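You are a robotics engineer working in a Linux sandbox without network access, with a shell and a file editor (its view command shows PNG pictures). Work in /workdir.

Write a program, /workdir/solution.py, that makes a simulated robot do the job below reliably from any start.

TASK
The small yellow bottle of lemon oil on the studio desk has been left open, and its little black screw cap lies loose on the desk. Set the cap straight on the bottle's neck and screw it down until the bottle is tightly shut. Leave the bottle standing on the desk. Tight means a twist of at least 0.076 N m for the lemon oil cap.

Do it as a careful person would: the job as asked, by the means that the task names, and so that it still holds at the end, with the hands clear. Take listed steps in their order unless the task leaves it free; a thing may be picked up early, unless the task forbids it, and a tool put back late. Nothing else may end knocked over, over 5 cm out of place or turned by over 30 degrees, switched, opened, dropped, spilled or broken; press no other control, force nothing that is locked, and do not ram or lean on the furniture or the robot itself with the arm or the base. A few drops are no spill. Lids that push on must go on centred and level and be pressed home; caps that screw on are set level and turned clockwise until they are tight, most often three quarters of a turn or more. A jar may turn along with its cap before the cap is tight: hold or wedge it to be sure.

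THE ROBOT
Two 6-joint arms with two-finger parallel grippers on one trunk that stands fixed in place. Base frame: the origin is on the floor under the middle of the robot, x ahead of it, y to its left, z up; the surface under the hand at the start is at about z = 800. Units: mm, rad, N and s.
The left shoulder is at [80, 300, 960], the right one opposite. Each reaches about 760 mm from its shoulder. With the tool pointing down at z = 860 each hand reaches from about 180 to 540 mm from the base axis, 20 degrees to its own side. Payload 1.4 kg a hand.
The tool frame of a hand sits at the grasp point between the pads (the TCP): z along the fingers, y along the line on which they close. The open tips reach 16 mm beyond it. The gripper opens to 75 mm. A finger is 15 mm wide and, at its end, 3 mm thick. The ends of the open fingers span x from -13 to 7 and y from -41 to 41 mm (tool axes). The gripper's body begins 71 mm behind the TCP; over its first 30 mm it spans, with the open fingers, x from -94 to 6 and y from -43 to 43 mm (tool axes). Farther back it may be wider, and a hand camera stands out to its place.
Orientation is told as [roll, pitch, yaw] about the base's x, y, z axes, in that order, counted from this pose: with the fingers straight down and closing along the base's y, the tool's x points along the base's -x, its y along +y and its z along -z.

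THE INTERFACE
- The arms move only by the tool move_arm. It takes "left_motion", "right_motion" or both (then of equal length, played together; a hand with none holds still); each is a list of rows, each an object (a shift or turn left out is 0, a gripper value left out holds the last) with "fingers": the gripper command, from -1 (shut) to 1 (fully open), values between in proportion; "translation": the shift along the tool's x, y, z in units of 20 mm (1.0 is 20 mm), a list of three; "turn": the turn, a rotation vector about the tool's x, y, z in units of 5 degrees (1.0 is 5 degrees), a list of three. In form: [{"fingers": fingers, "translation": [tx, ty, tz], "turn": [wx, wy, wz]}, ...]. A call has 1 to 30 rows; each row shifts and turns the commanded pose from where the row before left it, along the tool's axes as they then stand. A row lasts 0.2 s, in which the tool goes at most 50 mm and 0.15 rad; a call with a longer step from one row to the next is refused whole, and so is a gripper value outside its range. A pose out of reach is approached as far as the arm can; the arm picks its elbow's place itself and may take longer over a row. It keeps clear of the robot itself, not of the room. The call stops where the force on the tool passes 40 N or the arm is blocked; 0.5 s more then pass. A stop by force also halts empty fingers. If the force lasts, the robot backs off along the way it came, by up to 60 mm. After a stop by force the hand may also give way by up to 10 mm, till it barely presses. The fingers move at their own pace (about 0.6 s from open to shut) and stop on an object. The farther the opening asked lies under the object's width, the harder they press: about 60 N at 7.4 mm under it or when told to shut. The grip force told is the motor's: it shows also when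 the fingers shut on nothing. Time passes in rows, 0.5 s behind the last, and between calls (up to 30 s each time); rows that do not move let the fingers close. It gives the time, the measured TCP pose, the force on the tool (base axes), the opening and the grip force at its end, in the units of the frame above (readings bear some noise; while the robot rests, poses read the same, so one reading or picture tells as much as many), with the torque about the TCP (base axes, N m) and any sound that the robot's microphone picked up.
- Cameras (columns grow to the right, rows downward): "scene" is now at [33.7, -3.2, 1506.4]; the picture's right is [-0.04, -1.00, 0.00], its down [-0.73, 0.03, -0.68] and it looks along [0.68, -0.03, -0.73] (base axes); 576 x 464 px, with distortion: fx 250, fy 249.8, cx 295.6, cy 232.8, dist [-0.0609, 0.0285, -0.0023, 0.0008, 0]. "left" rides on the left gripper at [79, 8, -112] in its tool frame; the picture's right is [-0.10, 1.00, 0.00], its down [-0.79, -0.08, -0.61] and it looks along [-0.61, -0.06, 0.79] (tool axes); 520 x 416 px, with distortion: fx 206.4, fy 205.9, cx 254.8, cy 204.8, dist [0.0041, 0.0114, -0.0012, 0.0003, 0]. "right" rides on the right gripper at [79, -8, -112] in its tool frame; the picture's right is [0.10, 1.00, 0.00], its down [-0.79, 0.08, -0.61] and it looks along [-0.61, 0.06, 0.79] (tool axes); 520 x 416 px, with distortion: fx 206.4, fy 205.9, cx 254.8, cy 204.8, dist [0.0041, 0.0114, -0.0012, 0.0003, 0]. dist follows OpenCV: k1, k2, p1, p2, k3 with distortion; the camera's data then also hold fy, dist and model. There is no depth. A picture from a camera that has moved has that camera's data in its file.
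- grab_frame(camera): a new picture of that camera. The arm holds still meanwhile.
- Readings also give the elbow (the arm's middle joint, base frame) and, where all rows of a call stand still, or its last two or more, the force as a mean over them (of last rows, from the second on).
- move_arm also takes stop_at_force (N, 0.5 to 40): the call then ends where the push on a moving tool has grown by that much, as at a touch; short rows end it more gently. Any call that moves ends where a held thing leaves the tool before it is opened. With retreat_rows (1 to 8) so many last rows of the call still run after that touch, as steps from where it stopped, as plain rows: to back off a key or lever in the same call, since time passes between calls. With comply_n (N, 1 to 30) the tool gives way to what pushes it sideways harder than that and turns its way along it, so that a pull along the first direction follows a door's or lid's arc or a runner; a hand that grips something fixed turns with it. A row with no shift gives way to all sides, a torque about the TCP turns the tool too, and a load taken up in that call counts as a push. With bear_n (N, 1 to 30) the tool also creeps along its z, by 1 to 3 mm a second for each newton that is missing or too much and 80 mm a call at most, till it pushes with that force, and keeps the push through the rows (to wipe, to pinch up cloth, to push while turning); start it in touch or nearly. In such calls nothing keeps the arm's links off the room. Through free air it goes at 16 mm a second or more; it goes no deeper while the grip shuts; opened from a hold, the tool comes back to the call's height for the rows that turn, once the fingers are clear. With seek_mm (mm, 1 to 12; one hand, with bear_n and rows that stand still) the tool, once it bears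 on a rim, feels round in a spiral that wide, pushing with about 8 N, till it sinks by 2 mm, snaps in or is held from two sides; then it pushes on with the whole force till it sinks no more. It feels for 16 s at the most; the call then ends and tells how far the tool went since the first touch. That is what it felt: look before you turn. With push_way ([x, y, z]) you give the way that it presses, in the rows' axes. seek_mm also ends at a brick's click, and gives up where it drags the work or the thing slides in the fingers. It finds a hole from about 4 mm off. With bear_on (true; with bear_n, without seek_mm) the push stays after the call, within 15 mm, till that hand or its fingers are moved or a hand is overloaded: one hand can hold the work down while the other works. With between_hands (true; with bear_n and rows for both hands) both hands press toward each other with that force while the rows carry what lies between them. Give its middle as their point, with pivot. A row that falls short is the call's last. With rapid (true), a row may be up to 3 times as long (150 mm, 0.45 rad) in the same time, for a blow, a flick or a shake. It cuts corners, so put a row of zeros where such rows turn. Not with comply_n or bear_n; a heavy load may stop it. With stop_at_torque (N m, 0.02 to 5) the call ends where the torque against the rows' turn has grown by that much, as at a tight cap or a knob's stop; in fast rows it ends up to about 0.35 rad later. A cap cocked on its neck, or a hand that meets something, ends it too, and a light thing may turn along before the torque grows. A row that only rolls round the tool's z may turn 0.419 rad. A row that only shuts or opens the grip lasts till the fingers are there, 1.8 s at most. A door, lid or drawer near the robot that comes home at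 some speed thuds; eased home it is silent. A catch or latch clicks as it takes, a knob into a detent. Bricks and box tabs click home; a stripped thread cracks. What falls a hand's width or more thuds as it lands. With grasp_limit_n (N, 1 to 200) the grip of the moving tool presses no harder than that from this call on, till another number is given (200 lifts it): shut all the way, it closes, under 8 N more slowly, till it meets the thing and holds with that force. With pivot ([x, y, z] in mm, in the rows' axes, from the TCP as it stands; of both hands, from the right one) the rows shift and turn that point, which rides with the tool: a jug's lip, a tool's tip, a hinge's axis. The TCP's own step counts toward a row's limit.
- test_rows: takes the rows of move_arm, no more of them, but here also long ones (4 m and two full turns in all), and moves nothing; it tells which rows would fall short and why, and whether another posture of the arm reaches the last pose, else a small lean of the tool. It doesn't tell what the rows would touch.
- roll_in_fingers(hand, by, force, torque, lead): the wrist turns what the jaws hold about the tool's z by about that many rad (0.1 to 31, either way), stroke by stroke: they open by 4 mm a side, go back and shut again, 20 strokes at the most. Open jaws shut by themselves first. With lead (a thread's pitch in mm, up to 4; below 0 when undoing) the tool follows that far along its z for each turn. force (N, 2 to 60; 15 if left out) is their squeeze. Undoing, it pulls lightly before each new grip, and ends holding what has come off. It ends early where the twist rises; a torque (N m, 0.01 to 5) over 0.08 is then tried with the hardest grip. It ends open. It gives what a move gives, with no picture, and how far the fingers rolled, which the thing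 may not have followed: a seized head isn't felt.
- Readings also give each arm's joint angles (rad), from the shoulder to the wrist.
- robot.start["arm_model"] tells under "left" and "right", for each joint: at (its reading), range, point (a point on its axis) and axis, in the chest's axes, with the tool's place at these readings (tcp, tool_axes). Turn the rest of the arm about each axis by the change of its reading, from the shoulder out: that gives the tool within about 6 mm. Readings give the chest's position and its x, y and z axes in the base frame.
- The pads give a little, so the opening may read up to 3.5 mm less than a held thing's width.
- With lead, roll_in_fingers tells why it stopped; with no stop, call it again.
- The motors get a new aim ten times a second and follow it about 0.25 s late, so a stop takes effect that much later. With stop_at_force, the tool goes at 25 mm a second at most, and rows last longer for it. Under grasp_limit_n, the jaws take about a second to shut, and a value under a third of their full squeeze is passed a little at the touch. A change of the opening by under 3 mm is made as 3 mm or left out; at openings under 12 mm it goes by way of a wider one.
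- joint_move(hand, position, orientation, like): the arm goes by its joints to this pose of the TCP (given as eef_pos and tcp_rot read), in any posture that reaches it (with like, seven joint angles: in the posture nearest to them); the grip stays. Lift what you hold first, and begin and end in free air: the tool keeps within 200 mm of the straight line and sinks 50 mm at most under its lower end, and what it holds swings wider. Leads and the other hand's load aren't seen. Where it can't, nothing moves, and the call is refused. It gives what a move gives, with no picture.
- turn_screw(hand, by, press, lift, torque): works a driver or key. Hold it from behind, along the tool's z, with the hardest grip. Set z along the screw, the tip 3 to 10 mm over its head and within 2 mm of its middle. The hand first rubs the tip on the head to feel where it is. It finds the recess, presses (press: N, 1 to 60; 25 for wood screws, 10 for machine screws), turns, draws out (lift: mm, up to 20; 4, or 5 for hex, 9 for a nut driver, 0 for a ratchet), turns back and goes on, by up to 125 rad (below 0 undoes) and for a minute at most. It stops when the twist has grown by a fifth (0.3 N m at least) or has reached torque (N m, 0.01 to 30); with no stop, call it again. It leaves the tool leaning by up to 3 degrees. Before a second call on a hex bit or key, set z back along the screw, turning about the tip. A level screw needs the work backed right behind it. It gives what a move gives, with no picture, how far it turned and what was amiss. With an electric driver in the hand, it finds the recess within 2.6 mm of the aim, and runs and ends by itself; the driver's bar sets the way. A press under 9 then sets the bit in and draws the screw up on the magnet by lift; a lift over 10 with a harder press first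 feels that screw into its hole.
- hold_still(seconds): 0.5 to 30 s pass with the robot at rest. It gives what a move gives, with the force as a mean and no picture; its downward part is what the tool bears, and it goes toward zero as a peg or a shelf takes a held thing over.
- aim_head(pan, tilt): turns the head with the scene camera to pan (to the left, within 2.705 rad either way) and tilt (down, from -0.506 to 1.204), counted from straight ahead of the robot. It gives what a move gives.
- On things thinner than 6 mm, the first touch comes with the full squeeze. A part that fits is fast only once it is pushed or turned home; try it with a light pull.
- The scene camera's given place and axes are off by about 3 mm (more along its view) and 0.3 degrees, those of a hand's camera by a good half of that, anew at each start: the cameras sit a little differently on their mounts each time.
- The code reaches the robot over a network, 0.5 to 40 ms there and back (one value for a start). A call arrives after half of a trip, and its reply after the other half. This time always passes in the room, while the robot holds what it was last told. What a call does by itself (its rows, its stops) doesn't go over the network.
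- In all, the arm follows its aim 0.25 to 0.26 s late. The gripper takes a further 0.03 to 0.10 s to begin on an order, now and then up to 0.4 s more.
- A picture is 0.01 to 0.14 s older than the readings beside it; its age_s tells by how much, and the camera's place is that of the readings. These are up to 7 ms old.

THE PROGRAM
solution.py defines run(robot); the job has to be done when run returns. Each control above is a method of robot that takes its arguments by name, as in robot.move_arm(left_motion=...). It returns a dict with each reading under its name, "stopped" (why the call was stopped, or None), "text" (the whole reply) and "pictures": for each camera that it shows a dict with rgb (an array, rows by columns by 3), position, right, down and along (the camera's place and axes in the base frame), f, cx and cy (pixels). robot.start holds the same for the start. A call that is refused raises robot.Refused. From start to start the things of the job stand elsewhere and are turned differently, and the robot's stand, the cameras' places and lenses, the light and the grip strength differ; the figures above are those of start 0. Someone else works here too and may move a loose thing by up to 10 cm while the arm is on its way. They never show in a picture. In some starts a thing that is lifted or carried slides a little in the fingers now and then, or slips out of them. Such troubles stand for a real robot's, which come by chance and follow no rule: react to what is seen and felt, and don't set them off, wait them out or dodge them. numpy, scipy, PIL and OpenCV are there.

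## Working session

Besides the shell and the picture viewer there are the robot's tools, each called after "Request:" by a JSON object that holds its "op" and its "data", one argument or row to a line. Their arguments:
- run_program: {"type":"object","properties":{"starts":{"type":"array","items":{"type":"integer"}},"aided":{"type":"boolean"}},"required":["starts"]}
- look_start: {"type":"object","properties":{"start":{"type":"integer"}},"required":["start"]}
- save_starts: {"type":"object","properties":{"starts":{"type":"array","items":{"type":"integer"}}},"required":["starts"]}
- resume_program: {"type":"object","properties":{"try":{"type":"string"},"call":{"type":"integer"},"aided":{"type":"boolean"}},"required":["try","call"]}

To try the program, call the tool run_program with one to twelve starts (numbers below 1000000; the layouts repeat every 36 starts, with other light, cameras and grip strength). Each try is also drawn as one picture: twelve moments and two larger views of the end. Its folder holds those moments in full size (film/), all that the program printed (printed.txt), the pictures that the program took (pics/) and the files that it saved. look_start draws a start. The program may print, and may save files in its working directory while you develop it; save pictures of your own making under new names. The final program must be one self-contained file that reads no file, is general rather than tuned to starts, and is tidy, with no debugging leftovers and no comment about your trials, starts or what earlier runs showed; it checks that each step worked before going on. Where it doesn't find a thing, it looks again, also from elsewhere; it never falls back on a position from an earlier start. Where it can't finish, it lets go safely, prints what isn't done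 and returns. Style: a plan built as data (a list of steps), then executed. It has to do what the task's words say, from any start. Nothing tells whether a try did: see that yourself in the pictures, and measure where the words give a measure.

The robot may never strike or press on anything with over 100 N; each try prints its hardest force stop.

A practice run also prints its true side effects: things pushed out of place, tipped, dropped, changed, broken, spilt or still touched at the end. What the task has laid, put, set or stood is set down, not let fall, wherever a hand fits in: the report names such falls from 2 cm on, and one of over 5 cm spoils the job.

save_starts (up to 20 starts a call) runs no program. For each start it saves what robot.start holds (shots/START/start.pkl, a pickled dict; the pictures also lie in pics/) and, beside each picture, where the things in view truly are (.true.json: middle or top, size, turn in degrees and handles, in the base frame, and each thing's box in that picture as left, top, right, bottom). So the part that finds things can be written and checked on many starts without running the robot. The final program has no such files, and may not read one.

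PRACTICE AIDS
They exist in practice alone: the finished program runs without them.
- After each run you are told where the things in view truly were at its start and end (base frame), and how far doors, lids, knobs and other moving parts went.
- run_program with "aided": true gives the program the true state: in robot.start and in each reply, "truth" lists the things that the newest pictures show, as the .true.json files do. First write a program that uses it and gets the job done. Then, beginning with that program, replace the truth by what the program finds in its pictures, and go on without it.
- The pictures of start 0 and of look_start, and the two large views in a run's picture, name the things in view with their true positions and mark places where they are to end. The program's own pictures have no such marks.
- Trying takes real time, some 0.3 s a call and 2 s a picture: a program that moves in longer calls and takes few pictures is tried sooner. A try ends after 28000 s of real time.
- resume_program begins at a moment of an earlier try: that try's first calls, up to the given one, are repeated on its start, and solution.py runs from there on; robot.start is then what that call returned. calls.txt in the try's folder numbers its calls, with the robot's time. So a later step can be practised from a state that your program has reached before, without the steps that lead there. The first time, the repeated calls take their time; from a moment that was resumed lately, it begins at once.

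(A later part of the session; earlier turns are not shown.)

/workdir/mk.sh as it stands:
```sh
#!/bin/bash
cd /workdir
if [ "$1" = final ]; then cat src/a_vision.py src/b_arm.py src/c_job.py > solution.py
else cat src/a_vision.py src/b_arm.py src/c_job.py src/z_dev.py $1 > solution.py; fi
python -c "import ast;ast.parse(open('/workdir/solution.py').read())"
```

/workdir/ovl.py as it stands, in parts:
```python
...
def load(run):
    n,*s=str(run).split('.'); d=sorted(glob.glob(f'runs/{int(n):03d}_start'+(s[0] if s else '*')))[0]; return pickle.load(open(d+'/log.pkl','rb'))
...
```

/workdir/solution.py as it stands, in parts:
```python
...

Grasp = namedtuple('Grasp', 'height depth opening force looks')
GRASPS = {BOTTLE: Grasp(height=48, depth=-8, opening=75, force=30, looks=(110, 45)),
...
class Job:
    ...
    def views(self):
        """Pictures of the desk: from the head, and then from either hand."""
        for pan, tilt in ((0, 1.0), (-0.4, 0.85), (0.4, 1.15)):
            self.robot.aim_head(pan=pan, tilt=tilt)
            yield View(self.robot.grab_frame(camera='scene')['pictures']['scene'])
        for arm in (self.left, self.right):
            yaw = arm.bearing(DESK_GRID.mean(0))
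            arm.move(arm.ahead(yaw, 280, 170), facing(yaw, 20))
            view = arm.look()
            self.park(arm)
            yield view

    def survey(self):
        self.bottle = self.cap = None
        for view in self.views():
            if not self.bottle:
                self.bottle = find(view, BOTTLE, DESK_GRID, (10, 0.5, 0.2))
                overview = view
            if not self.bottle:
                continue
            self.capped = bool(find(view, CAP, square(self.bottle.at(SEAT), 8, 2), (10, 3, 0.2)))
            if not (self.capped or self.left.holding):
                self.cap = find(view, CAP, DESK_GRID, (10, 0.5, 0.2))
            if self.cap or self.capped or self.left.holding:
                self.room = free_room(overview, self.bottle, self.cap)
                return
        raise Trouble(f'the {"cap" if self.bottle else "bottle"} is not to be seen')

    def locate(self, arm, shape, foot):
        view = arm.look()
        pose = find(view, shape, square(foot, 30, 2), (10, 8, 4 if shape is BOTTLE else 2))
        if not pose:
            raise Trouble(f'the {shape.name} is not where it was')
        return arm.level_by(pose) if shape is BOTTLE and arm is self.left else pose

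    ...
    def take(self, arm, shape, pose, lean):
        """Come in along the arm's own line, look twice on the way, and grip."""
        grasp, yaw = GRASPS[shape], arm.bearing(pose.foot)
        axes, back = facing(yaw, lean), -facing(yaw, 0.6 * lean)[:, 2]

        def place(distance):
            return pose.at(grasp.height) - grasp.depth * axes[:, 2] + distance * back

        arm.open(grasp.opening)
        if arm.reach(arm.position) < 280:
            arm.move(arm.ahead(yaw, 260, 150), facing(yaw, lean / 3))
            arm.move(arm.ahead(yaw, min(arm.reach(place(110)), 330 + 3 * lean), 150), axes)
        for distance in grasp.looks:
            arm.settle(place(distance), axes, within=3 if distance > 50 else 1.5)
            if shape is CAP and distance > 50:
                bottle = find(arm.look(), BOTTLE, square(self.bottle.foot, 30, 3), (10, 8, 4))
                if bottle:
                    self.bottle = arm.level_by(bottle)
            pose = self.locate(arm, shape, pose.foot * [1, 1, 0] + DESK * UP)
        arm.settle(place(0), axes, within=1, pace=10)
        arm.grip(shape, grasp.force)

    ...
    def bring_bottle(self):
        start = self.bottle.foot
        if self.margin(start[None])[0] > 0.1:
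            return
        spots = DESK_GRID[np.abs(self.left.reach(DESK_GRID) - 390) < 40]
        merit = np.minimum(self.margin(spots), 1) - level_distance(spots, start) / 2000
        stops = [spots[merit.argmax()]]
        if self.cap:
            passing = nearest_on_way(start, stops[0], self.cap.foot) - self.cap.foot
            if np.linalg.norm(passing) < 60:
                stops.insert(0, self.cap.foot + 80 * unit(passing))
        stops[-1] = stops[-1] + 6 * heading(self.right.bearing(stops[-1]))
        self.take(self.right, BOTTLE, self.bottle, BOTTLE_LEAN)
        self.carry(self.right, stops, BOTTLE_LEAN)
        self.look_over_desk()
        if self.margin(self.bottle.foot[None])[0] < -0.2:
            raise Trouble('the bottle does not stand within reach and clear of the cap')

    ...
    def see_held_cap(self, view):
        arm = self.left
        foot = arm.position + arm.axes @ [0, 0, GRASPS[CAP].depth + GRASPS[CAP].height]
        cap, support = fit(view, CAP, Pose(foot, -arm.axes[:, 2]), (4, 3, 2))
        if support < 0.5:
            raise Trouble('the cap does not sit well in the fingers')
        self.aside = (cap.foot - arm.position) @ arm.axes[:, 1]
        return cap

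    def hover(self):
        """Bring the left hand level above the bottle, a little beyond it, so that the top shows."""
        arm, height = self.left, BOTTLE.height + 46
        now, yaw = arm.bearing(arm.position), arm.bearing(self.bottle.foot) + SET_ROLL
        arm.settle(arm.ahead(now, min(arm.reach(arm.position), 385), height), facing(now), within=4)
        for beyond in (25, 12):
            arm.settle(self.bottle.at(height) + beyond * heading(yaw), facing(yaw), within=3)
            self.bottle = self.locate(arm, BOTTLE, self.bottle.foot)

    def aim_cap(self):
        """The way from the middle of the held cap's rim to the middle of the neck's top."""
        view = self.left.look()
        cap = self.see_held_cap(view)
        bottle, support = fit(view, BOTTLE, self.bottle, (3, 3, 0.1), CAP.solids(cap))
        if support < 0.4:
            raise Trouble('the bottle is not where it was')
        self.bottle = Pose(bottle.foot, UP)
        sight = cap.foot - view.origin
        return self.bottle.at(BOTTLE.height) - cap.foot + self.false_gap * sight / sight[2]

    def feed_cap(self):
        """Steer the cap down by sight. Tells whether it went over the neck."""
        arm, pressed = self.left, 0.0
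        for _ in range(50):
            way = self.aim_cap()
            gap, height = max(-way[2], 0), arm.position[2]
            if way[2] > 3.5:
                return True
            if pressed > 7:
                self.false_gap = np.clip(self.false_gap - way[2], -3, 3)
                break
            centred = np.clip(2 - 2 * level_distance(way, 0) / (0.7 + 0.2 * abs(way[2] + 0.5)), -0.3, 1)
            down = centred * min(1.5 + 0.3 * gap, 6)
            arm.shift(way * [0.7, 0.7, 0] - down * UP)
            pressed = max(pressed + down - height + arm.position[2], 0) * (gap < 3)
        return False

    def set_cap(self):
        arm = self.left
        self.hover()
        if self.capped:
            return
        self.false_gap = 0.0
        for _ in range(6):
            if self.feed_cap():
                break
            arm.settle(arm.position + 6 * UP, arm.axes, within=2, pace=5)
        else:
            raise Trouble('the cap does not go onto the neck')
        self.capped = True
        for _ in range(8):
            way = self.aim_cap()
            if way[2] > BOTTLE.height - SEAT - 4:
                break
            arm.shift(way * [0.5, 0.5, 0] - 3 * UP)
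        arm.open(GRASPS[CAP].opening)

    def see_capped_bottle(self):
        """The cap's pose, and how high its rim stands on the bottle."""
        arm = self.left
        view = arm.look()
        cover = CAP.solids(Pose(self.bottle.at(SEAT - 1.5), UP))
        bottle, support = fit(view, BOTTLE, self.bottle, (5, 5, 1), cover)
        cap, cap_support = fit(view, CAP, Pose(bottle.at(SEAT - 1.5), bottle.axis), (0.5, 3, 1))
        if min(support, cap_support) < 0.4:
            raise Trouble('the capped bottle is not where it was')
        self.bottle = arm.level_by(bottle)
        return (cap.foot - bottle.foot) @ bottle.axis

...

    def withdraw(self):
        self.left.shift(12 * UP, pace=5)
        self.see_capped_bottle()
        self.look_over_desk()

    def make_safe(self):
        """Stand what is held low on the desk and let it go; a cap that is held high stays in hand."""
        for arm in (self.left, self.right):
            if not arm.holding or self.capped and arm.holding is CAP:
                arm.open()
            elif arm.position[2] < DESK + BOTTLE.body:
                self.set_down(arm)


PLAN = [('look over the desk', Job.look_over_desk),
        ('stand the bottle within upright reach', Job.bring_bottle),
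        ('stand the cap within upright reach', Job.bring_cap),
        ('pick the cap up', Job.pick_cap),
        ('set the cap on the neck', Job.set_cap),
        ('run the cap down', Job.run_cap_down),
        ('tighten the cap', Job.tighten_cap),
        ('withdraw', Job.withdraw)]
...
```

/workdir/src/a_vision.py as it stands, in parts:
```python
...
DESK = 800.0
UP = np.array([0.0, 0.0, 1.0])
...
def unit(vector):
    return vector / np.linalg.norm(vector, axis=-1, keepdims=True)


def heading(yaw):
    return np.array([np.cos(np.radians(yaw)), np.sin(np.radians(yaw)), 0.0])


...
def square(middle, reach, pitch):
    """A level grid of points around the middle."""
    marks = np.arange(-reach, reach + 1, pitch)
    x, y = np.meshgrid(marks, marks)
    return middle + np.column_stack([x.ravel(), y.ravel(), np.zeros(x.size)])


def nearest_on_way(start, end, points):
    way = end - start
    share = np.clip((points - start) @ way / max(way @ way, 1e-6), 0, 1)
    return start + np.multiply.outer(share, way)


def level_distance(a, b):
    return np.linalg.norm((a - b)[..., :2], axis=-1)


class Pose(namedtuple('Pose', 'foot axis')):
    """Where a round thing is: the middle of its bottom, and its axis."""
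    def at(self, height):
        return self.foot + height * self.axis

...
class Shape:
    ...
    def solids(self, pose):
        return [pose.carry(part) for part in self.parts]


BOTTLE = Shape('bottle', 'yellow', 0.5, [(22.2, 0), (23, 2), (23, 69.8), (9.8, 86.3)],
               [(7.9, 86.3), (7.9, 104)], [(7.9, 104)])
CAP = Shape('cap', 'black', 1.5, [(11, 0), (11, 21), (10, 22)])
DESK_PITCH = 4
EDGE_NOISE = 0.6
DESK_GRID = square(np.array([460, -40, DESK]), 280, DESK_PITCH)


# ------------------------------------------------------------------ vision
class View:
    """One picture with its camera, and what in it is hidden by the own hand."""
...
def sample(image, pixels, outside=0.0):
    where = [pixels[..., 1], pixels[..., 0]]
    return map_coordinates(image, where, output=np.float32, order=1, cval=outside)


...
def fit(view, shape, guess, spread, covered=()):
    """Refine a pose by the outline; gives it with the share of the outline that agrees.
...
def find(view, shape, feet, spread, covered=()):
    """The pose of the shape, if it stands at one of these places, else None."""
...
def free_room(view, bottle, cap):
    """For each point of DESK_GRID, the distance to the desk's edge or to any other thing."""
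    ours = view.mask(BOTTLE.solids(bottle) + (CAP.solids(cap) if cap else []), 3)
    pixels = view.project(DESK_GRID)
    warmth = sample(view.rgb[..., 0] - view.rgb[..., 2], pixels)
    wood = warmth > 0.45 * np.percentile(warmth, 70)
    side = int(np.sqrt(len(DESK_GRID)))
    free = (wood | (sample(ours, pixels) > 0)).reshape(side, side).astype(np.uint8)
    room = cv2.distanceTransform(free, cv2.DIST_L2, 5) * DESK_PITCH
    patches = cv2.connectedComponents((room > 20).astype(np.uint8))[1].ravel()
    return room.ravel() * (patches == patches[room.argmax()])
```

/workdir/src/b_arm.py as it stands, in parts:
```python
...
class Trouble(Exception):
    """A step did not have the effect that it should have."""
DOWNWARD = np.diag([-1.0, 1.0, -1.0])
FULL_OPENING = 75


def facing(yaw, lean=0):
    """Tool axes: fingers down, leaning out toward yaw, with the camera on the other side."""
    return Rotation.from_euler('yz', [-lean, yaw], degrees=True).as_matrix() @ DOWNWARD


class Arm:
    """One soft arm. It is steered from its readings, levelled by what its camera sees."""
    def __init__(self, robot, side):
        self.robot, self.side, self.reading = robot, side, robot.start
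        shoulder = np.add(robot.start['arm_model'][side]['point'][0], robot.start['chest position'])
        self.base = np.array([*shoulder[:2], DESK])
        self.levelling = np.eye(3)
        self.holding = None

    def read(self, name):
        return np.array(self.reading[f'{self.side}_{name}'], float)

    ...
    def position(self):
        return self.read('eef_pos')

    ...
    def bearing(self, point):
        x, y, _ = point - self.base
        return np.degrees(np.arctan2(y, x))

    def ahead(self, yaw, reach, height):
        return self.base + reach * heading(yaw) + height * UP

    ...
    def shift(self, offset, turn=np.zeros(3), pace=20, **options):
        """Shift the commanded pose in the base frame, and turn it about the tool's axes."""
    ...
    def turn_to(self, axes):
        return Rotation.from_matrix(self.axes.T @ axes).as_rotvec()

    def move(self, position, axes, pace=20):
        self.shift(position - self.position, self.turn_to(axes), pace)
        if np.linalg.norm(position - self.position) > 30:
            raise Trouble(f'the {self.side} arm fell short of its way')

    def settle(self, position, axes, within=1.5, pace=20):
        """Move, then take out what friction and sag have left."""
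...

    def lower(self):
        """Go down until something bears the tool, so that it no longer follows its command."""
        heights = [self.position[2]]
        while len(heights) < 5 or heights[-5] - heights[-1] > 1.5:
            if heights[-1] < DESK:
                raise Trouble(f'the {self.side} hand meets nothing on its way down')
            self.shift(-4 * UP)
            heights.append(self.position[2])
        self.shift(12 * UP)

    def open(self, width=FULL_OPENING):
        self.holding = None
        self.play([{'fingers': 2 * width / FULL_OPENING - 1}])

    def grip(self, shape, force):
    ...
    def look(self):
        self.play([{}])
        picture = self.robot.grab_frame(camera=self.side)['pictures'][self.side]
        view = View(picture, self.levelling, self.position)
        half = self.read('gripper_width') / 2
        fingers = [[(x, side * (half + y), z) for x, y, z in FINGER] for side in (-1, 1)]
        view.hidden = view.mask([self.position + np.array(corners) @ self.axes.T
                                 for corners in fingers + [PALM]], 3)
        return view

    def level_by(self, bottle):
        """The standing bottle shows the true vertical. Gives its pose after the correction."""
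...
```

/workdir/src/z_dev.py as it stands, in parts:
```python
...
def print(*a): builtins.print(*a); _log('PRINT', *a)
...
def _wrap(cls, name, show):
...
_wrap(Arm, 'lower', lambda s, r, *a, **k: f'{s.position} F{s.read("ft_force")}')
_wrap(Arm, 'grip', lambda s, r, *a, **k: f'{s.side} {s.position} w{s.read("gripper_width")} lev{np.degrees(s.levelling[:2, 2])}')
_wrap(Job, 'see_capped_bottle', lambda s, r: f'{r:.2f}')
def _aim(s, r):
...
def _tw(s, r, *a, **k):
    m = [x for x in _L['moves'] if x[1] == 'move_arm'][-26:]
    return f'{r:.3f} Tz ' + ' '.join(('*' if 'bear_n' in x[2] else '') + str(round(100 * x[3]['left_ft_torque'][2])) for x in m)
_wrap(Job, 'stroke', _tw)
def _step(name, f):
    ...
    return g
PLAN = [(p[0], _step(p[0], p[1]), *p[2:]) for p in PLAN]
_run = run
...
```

View /workdir/pics/o.png

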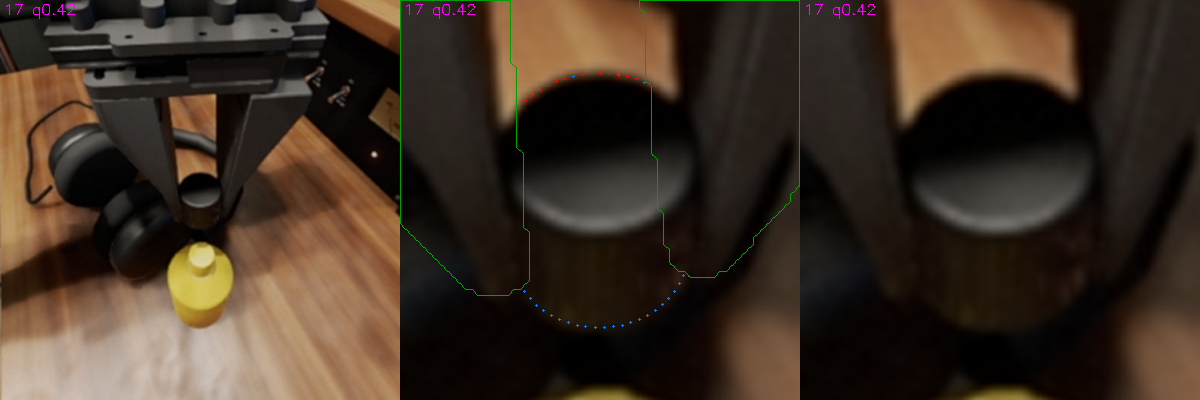

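```bash
cd /workdir; cp -r src src_v1; python - <<'EOF'
import re
p='src/a_vision.py';s=open(p).read()
old=s[s.index("    side = int(np.sqrt(len(DESK_GRID)))"):]
new='''    free = (wood | (sample(ours, pixels) > 0)).reshape(DESK_SIDE, DESK_SIDE)
    between_arms = np.abs(DESK_GRID[::DESK_SIDE, 1]) < 160
    before_edge = free[between_arms].mean(0) < 0.45
    room = cv2.distanceTransform(np.uint8(free & ~before_edge), cv2.DIST_L2, 5) * DESK_PITCH
    patches = cv2.connectedComponents(np.uint8(room > 20))[1].ravel()
    return room.ravel() * (patches == patches[room.argmax()])
'''
s=s.replace(old,new)
s=s.replace("DESK_GRID = square(np.array([460, -40, DESK]), 280, DESK_PITCH)\n","DESK_GRID = square(np.array([460, -40, DESK]), 280, DESK_PITCH)\nDESK_SIDE = int(np.sqrt(len(DESK_GRID)))\n")
open(p,'w').write(s)

p='src/b_arm.py';s=open(p).read()
s=s.replace("FULL_OPENING = 75\n","FULL_OPENING = 75\nJOINT_STIFFNESS = np.array([80, 80, 80, 80, 10, 10, 10])  # N m per rad\n")
s=s.replace("""        shoulder = np.add(robot.start['arm_model'][side]['point'][0], robot.start['chest position'])
        self.base = np.array([*shoulder[:2], DESK])
""","""        self.model = robot.start['arm_model'][side]
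        self.base = np.append(np.add(self.model['point'][0], robot.start['chest position'])[:2], DESK)
""")
old=s[s.index("    def lower(self):"):s.index("    def open(self")]
new='''    def creep(self, rise, place, axes):
        """One small step up or down, along the vertical through this place."""
        self.shift((place - self.position) * [0.5, 0.5, 0] + rise * UP, self.turn_to(axes) / 2)

    def lift(self, height):
        place, axes = self.position, self.axes
        for _ in range(int(height / 4) + 12):
            self.creep(4, place, axes)
            if self.position[2] > place[2] + height:
                return
        raise Trouble(f'the {self.side} hand does not rise')

    def lower(self, expected):
        """Go down till the tool is borne. Above the expected height, friction may stall it for a while."""
        place, axes, heights = self.position, self.axes, []
        while self.position[2] > expected - 20:
            heights.append(self.position[2])
            patience = 4 if heights[-1] < expected + 4 else 9
            if len(heights) > patience and heights[-1 - patience] - heights[-1] < 1.5:
                return self.relax()
            self.creep(-4, place, axes)
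        raise Trouble(f'the {self.side} hand meets nothing on its way down')

    def compliance(self):
        """How far the joints give at the tool (m, rad) under a load on it (N, N m)."""
        turn, offset, joints = np.eye(3), np.zeros(3), []
        changes = self.read('joint angles') - self.model['at']
        for point, axis, change in zip(self.model['point'], self.model['axis'], changes):
            point, axis = turn @ point + offset, turn @ axis
            joints.append((point, axis))
            step = Rotation.from_rotvec(axis * change).as_matrix()
            turn, offset = step @ turn, point + step @ (offset - point)
        tcp = turn @ self.model['tcp'] + offset
        motions = np.array([[*np.cross(axis, tcp - point) / 1000, *axis] for point, axis in joints])
        return motions.T / JOINT_STIFFNESS @ motions

    def press(self, force, roll=0):
        """One step toward pressing straight down with this force, free of side loads, while rolling."""
        push = self.read('ft_force') - force * UP @ self.levelling
        give = self.compliance() @ np.append(push, self.read('ft_torque') * [1, 1, 0]) / 2
        self.shift(1000 * give[:3], give[3:] @ self.read_axes + np.radians([0, 0, roll]))

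    def relax(self):
        """Take the load off, so that the hand does not jump when it opens."""
        for _ in range(6):
            self.press(0)
            if np.linalg.norm(self.read('ft_force')) < 2.5:
                break

'''
s=s.replace(old,new)
open(p,'w').write(s)
EOF
cat > src/c_job.py <<'EOF'


# --------------------------------------------------------------------- job

Grasp = namedtuple('Grasp', 'height depth opening force looks')
GRASPS = {BOTTLE: Grasp(height=48, depth=-8, opening=75, force=30, looks=(110, 45)),
          CAP: Grasp(height=13.5, depth=9, opening=48, force=40, looks=(115, 28))}

PARK = {'left': (-10, 235, 160), 'right': (13, 220, 145)}  # yaw, reach, height
BOTTLE_LEAN = 50
UPRIGHT_REACH, BOTTLE_REACH, CAP_REACH = 432, 415, 400     # from the left arm's base
ROOM = 55            # free desk around the bottle's axis
HAND_ROOM = 68       # from the left hand's lane to the bottle's axis
CARRY_HEIGHT = 10
SEAT = 89.0          # height of the loose cap's rim on the bottle
SET_ROLL, FIRST_ROLL, LAST_ROLL, ROLL_STEP = 80, 98, 23, 3.75
START_PRESS, PRESSES = 10, (25, 25, 25, 25, 30, 30, 30)
SURE_TWIST = 0.12    # as felt; leaves a margin over the 0.076 asked for


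class Job:
    def __init__(self, robot):
        self.robot = robot
        self.left, self.right = Arm(robot, 'left'), Arm(robot, 'right')
        self.bottle = self.cap = self.room = self.home = self.loose_rim = None
        self.capped = self.tight = False
        self.aside = self.false_gap = 0.0

    # Finding things

    def views(self):
        """Pictures of the desk: from the head, and then from either hand."""
        for pan, tilt in ((0, 1.0), (-0.4, 0.85), (0.4, 1.15)):
            self.robot.aim_head(pan=pan, tilt=tilt)
            yield View(self.robot.grab_frame(camera='scene')['pictures']['scene'])
        for arm in (self.left, self.right):
            yaw = arm.bearing(DESK_GRID.mean(0))
            arm.move(arm.ahead(yaw, 280, 170), facing(yaw, 20))
            view = arm.look()
            self.park(arm)
            yield view

    def look_over_desk(self):
        self.park(self.left)
        self.park(self.right)
        self.bottle = self.cap = None
        for view in self.views():
            if not self.bottle:
                self.bottle, overview = find(view, BOTTLE, DESK_GRID, (10, 0.5, 0.2)), view
            if not self.bottle:
                continue
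            self.capped = self.tight or bool(find(view, CAP, square(self.bottle.at(SEAT), 8, 2), (10, 3, 0.2)))
            if not (self.capped or self.left.holding):
                self.cap = find(view, CAP, DESK_GRID, (10, 0.5, 0.2))
            if self.cap or self.capped or self.left.holding:
                self.room = free_room(overview, self.bottle, self.cap)
                return
        raise Trouble(f'the {"cap" if self.bottle else "bottle"} is not to be seen')

    def locate(self, arm, view, shape, foot):
        feet = square(foot * [1, 1, 0] + DESK * UP, 30, 2)
        pose = find(view, shape, feet, (10, 8, 4 if shape is BOTTLE else 2))
        if not pose:
            raise Trouble(f'the {shape.name} is not where it was')
        return arm.level_by(pose) if shape is BOTTLE and arm is self.left else pose

    def mind_bottle(self, cap):
        """Before the left hand goes down to the cap: see that the bottle is clear, and level by it."""
        bottle = find(self.left.look(), BOTTLE, square(cap.foot, 160, 4), (10, 8, 4))
        if bottle and self.lane_gap(cap.foot, bottle.foot) < HAND_ROOM - 20:
            raise Trouble('the bottle stands in the way')
        if bottle and level_distance(bottle.foot, self.bottle.foot) < 40:
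            self.left.level_by(bottle)

    # Choosing places

    def room_at(self, point):
        return self.room[level_distance(DESK_GRID, point).argmin()]

    def first_free(self, spots):
        return max(spots, key=lambda spot: min(self.room_at(spot), ROOM))

    def lane_gap(self, goal, foot):
        """How far the foot is from the lane that the left hand needs to reach the goal."""
        yaw = self.left.bearing(goal)
        lane = self.left.ahead(yaw, 240, 0), goal + 50 * heading(yaw)
        return level_distance(foot, nearest_on_way(*lane, foot))

    def bottle_spot(self):
        """Where the cap is to be screwed on: within upright reach, and well to the right of the cap."""
        arm, foot = self.left, self.bottle.foot
        if arm.reach(foot) < UPRIGHT_REACH and self.room_at(foot) > ROOM - 15 and arm.bearing(foot) < -33:
            return foot
        wanted = np.clip(arm.bearing(self.cap.foot) - 13, -50, -42) if self.cap else -45
        return self.first_free([arm.ahead(yaw, BOTTLE_REACH, 0) for yaw in np.arange(wanted, -25, 0.5)])

    def cap_spot(self):
        """Where the cap is to be picked up: within upright reach, and clear of the bottle's spot."""
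        arm, foot, beside = self.left, self.cap.foot, self.bottle_spot()
        if arm.reach(foot) < UPRIGHT_REACH and self.lane_gap(foot, beside) > HAND_ROOM:
            return foot
        return arm.ahead(max(arm.bearing(foot), arm.bearing(beside) + 12), CAP_REACH, 0)

    def blocks_cap(self, foot):
        way = np.linspace(self.cap.foot, self.cap_spot(), 5)
        return min(self.lane_gap(place, foot) for place in way) < HAND_ROOM

    # Handling things

    def park(self, arm):
        yaw, reach, height = PARK[arm.side]
        if np.linalg.norm(arm.position - arm.ahead(yaw, reach, height)) < 20:
            return
        now = arm.bearing(arm.position)
        rise = max(DESK + height - 10 - arm.position[2], 0)
        arm.shift(rise * UP - 0.3 * rise * heading(now))
        arm.move(arm.ahead(now, min(arm.reach(arm.position), 300), height), facing(now, 10))
        arm.move(arm.ahead(yaw, reach, height), facing(yaw))

    def take(self, arm, shape, pose, lean):
        """Come in along the arm's own line, look twice on the way, and grip."""
        grasp, yaw = GRASPS[shape], arm.bearing(pose.foot)
        axes, back = facing(yaw, lean), -facing(yaw, 0.6 * lean)[:, 2]

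        def place(distance):
            return pose.at(grasp.height) - grasp.depth * axes[:, 2] + distance * back

        arm.open(grasp.opening)
        arm.move(arm.ahead(yaw, 260, 150), facing(yaw, lean / 3))
        arm.move(arm.ahead(yaw, min(arm.reach(place(110)), 330 + 3 * lean), 150), axes)
        for distance in grasp.looks:
            arm.settle(place(distance), axes, within=3 if distance > 50 else 1.5)
            if shape is CAP and distance > 50:
                self.mind_bottle(pose)
            pose = self.locate(arm, arm.look(), shape, pose.foot)
        arm.settle(place(0), axes, within=1, pace=10)
        arm.grip(shape, grasp.force)

    def carry(self, arm, shape, pose, stops, lean):
        """Take the thing, carry it low over the desk along these points, and stand it at the last."""
        self.take(arm, shape, pose, lean)
        standing, lead = arm.position[2], GRASPS[shape].depth * np.sin(np.radians(lean))
        arm.lift(CARRY_HEIGHT - 2)
        for stop in stops:
            start = arm.position
            goal = stop * [1, 1, 0] - lead * heading(arm.bearing(stop)) + (standing + CARRY_HEIGHT) * UP
            for place in np.linspace(start, goal, int(level_distance(start, goal) / 40) + 2)[1:]:
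                arm.move(place, facing(arm.bearing(place), lean), pace=10)
        self.set_down(arm, standing)
        arm.shift(-60 * facing(arm.bearing(arm.position), 0.6 * lean)[:, 2], pace=10)
        self.look_over_desk()

    def set_down(self, arm, expected):
        arm.lower(expected)
        arm.open(GRASPS[arm.holding].opening)

    def carry_bottle(self, spot):
        start, stops = self.bottle.foot, [spot]
        if self.cap:
            passing = nearest_on_way(start, spot, self.cap.foot) - self.cap.foot
            if np.linalg.norm(passing) < 60:
                stops.insert(0, self.cap.foot + 80 * unit(passing))
        self.carry(self.right, BOTTLE, self.bottle, stops, BOTTLE_LEAN)
        if level_distance(self.bottle.foot, spot) > 30:
            raise Trouble('the bottle does not stand where it was put')

    # Making things ready

    def put_cap_down(self):
        arm = self.left
        spots = [arm.ahead(yaw, CAP_REACH, 0) for yaw in range(-50, -20)]
        spot = max(spots, key=lambda at: min(self.room_at(at), self.lane_gap(at, self.bottle.foot) - 20))
        yaw, standing = arm.bearing(spot), GRASPS[CAP].height + GRASPS[CAP].depth
        for height in (150, standing + 20):
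            arm.settle(spot + height * UP, facing(yaw), within=3)
        self.set_down(arm, DESK + standing)
        self.look_over_desk()

    def clear_way(self):
        spot = self.bottle_spot()
        if self.blocks_cap(spot):
            yaw = self.left.bearing(self.cap.foot) - 13
            spot = self.first_free([self.left.ahead(yaw, reach, 0) for reach in range(BOTTLE_REACH, 600, 5)])
        self.take_bottle_to(spot)
        if self.bottle_in_way():
            raise Trouble('the bottle is still in the way')

    def bring_cap(self):
        lean = np.clip((self.left.reach(self.cap.foot) - 400) / 5.3, 10, 45)
        self.carry(self.left, CAP, self.cap, [self.cap_spot()], lean)
        if self.cap_misplaced():
            raise Trouble('the cap does not stand where it was put')

    def bring_bottle(self):
        self.take_bottle_to(self.bottle_spot())
        if self.bottle_misplaced() or self.cap_misplaced():
            raise Trouble('the bottle does not stand within reach and clear of the cap')

    def take_bottle_to(self, spot):
        if self.home is None:
            self.home = self.bottle.foot
        self.carry_bottle(spot)

    def pick_cap(self):
        self.take(self.left, CAP, self.cap, 0)
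        self.cap = None

    # Setting the cap on

    def hover(self):
        """Bring the left hand level above the bottle, a little beyond it, so that the top shows."""
        arm, height = self.left, BOTTLE.height + 46
        now, yaw = arm.bearing(arm.position), arm.bearing(self.bottle.foot) + SET_ROLL
        arm.settle(arm.ahead(now, min(arm.reach(arm.position), 385), height), facing(now), within=4)
        for beyond in (25, 12):
            arm.settle(self.bottle.at(height) + beyond * heading(yaw), facing(yaw), within=3)
            self.bottle = self.locate(arm, arm.look(), BOTTLE, self.bottle.foot)

    def aim_cap(self):
        """The way from the middle of the held cap's rim to the middle of the neck's top."""
        arm, view = self.left, self.left.look()
        foot = arm.position + arm.axes @ [0, 0, GRASPS[CAP].depth + GRASPS[CAP].height]
        cap, support = fit(view, CAP, Pose(foot, -arm.axes[:, 2]), (4, 3, 2))
        if support < 0.5:
            raise Trouble('the cap does not sit well in the fingers')
        bottle, support = fit(view, BOTTLE, self.bottle, (3, 3, 0.1), CAP.solids(cap))
        if support < 0.4:
            raise Trouble('the bottle is not where it was')
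        self.bottle, self.aside = Pose(bottle.foot, UP), (cap.foot - arm.position) @ arm.axes[:, 1]
        sight = cap.foot - view.origin
        return self.bottle.at(BOTTLE.height) - cap.foot + self.false_gap * sight / sight[2]

    def feed_cap(self):
        """Steer the cap down by sight. Tells whether it went over the neck."""
        arm, pressed = self.left, 0.0
        for _ in range(50):
            way = self.aim_cap()
            gap, height = max(-way[2], 0), arm.position[2]
            if way[2] > 3.5:
                return True
            if pressed > 7:
                self.false_gap = np.clip(self.false_gap - way[2], -3, 3)
                break
            centred = np.clip(2 - 2 * level_distance(way, 0) / (0.7 + 0.2 * abs(way[2] + 0.5)), -0.3, 1)
            down = centred * min(1.5 + 0.3 * gap, 6)
            arm.shift(way * [0.7, 0.7, 0] - down * UP)
            pressed = max(pressed + down - height + arm.position[2], 0) * (gap < 3)
        return False

    def set_cap(self):
        arm, self.false_gap = self.left, 0.0
        for _ in range(6):
            if self.feed_cap():
                break
            arm.lift(4)
        else:
            raise Trouble('the cap does not go onto the neck')
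        self.capped = True
        for _ in range(8):
            way = self.aim_cap()
            if way[2] > BOTTLE.height - SEAT - 4:
                break
            arm.shift(way * [0.5, 0.5, 0] - 3 * UP)
        arm.open(GRASPS[CAP].opening)

    # Screwing it down

    def rim_height(self):
        """Look at the capped bottle from above it. Tells how high the cap's rim stands on it."""
        view = self.left.look()
        cover = CAP.solids(Pose(self.bottle.at(SEAT - 1.5), UP))
        bottle, support = fit(view, BOTTLE, self.bottle, (5, 5, 1), cover)
        cap, cap_support = fit(view, CAP, Pose(bottle.at(SEAT - 1.5), bottle.axis), (0.5, 3, 1))
        if min(support, cap_support) < 0.4:
            raise Trouble('the capped bottle is not where it was')
        self.bottle = self.left.level_by(bottle)
        return (cap.foot - bottle.foot) @ bottle.axis

    def over_cap(self, roll):
        """The pose in which the open fingers stand around the cap."""
        axes = facing(self.left.bearing(self.bottle.foot) + roll)
        return self.bottle.at(SEAT + 20) - self.aside * axes[:, 1], axes

    def wind_back(self):
        """Turn the open hand back for the next stroke. Tells the height of the cap's rim."""
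        place, axes = self.over_cap(FIRST_ROLL + 10)
        self.left.open(GRASPS[CAP].opening)
        self.left.settle(place + 10 * UP, axes, within=3, pace=10)
        return self.rim_height()

    def stroke(self, press):
        """One clockwise stroke, with the bottle pressed onto the desk. Tells whether the twist rose."""
        arm, idle, twists = self.left, [], [0.0] * 6
        for roll in FIRST_ROLL + np.array([8, 6, 4, 2, 0]):
            arm.move(*self.over_cap(roll))
            idle.append(arm.read('ft_torque')[2])
        arm.settle(*self.over_cap(FIRST_ROLL), within=0.7)
        arm.grip(CAP, 60)
        for _ in range(4):
            arm.press(press)
        for _ in np.arange(LAST_ROLL, FIRST_ROLL, ROLL_STEP):
            arm.press(press, ROLL_STEP)
            twists = twists[1:] + [arm.read('ft_torque')[2] - np.mean(idle)]
            if np.mean(twists) > SURE_TWIST:
                break
        arm.relax()
        return np.mean(twists) > SURE_TWIST

    def start_thread(self):
        rim = self.wind_back()
        self.stroke(START_PRESS)
        self.loose_rim = rim

    def tighten_cap(self):
        self.wind_back()
        for press in PRESSES:
            resists = self.stroke(press)
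            if self.wind_back() < self.loose_rim - 1 and resists:
                self.tight = True
                return
        raise Trouble('the cap does not come down tight')

    def return_bottle(self):
        self.carry_bottle(self.home)

    def make_safe(self):
        """Stand what is held low on the desk and let it go; a cap that is held high stays in hand."""
        for arm in (self.left, self.right):
            if not arm.holding:
                arm.open()
            elif self.capped and arm.holding is CAP:
                arm.relax()
                arm.open()
            elif arm.position[2] < DESK + BOTTLE.body:
                self.set_down(arm, DESK + GRASPS[arm.holding].height)

    # When a step is called for

    def always(self):
        return True

    def cap_in_hand(self):
        return bool(self.left.holding)

    def cap_on_desk(self):
        return bool(self.cap)

    def bottle_in_way(self):
        return self.cap_on_desk() and self.blocks_cap(self.bottle.foot)

    def cap_misplaced(self):
        return self.cap_on_desk() and level_distance(self.cap.foot, self.cap_spot()) > 0

    def bottle_misplaced(self):
        return self.not_tight() and level_distance(self.bottle.foot, self.bottle_spot()) > 0

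    def not_started(self):
        return self.loose_rim is None

    def not_tight(self):
        return not self.tight

    def bottle_away(self):
        return self.home is not None and level_distance(self.bottle.foot, self.home) > 30


Step = namedtuple('Step', 'name needed action')
CLEAR_HANDS = [Step('let go', Job.always, Job.make_safe),
               Step('look over the desk', Job.always, Job.look_over_desk),
               Step('put the cap down again', Job.cap_in_hand, Job.put_cap_down)]
PLAN = CLEAR_HANDS + [
    Step('move the bottle out of the way', Job.bottle_in_way, Job.clear_way),
    Step('stand the cap within upright reach', Job.cap_misplaced, Job.bring_cap),
    Step('stand the bottle within upright reach', Job.bottle_misplaced, Job.bring_bottle),
    Step('pick the cap up', Job.cap_on_desk, Job.pick_cap),
    Step('bring the hand above the bottle', Job.not_tight, Job.hover),
    Step('set the cap on the neck', Job.cap_in_hand, Job.set_cap),
    Step('start the thread', Job.not_started, Job.start_thread),
    Step('tighten the cap', Job.not_tight, Job.tighten_cap),
    Step('withdraw', Job.always, Job.look_over_desk),
    Step('stand the bottle back in its place', Job.bottle_away, Job.return_bottle)]
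ROUNDS = 6


def execute(job, plan):
    """Carry out the steps that are called for, in their order. Tells whether all of them worked."""
    for step in plan:
        try:
            if step.needed(job):
                step.action(job)
        except Trouble as trouble:
            print(f'Could not {step.name}: {trouble}.')
            return False
    return True


def run(robot):
    job = Job(robot)
    if any(execute(job, PLAN) for _ in range(ROUNDS)):
        print('The bottle is tightly shut and stands on the desk.')
        return
    execute(job, CLEAR_HANDS)
    print('Not done:', 'the bottle is not back in its place.' if job.tight else 'the cap is not screwed tight.')
EOF
python - <<'EOF'
p='/workdir/src/z_dev.py';s=open(p).read()
s=s.replace("'see_capped_bottle'","'rim_height'")
s=s.replace("""    m = [x for x in _L['moves'] if x[1] == 'move_arm'][-26:]
    return f'{r:.3f} Tz ' + ' '.join(('*' if 'bear_n' in x[2] else '') + str(round(100 * x[3]['left_ft_torque'][2])) for x in m)""",
"""    m = [x for x in _L['moves'] if x[1] == 'move_arm']; g = max(i for i, x in enumerate(m) if 'grasp_limit_n' in x[2])
    return f'{r} Tz ' + ' '.join(('*' if 'grasp_limit_n' in x[2] else '') + str(round(100 * x[3]['left_ft_torque'][2])) for x in m[g - 6:])""")
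s=s.replace("PLAN = [(p[0], _step(p[0], p[1]), *p[2:]) for p in PLAN]","PLAN = [Step(p.name, p.needed, _step(p.name, p.action)) for p in PLAN]")
s=s.replace("_wrap(Arm, 'grip',","_wrap(Arm, 'lift', lambda s, r, *a, **k: f'{s.position} F{s.read(\"ft_force\")}')\n_wrap(Arm, 'grip',")
open(p,'w').write(s)
EOF
./mk.sh
cat > plan.py <<'EOF'
import sys,pickle,glob
exec(open('src/a_vision.py').read()+open('src/b_arm.py').read()+open('src/c_job.py').read())
np.set_printoptions(precision=0,suppress=True)
from ovl import load
for a in sys.argv[1:]:
    L=load(a);v=View(L['pics'][0][1])
    class R: start=pickle.load(open('shots/0/start.pkl','rb'))
    j=Job(R);j.bottle=find(v,BOTTLE,DESK_GRID,(10,.5,.2));j.cap=find(v,CAP,DESK_GRID,(10,.5,.2));j.room=free_room(v,j.bottle,j.cap)
    W=j.bottle_spot();print(a,j.bottle.foot,j.cap.foot,'W',W,j.room_at(W),'S',j.cap_spot(),j.room_at(j.cap_spot()),'inway',j.bottle_in_way(),j.blocks_cap(W))
EOF
python plan.py 24 25.0 25.5 25.21 25.27
```

```text
24 [ 404. -102.  800.] [426.  43. 800.] W [337.  -9. 800.] 107.15039 S [387.  70. 800.] 139.15039 inway False False
25.0 [ 452. -209.  800.] [536.  -9. 800.] W [387.  45. 800.] 56.0 S [420. 125. 800.] 74.35039 inway False True
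25.5 [403. -41. 800.] [483.  47. 800.] W [359.  13. 800.] 80.0 S [403.  95. 800.] 123.15039 inway False False
25.21 [560.  74. 800.] [476.  92. 800.] W [368.  22. 800.] 92.0 S [418. 121. 800.] 140.0 inway True False
25.27 [ 491. -174.  800.] [535.  -9. 800.] W [387.  44. 800.] 56.0 S [419. 124. 800.] 69.52559 inway False True
```

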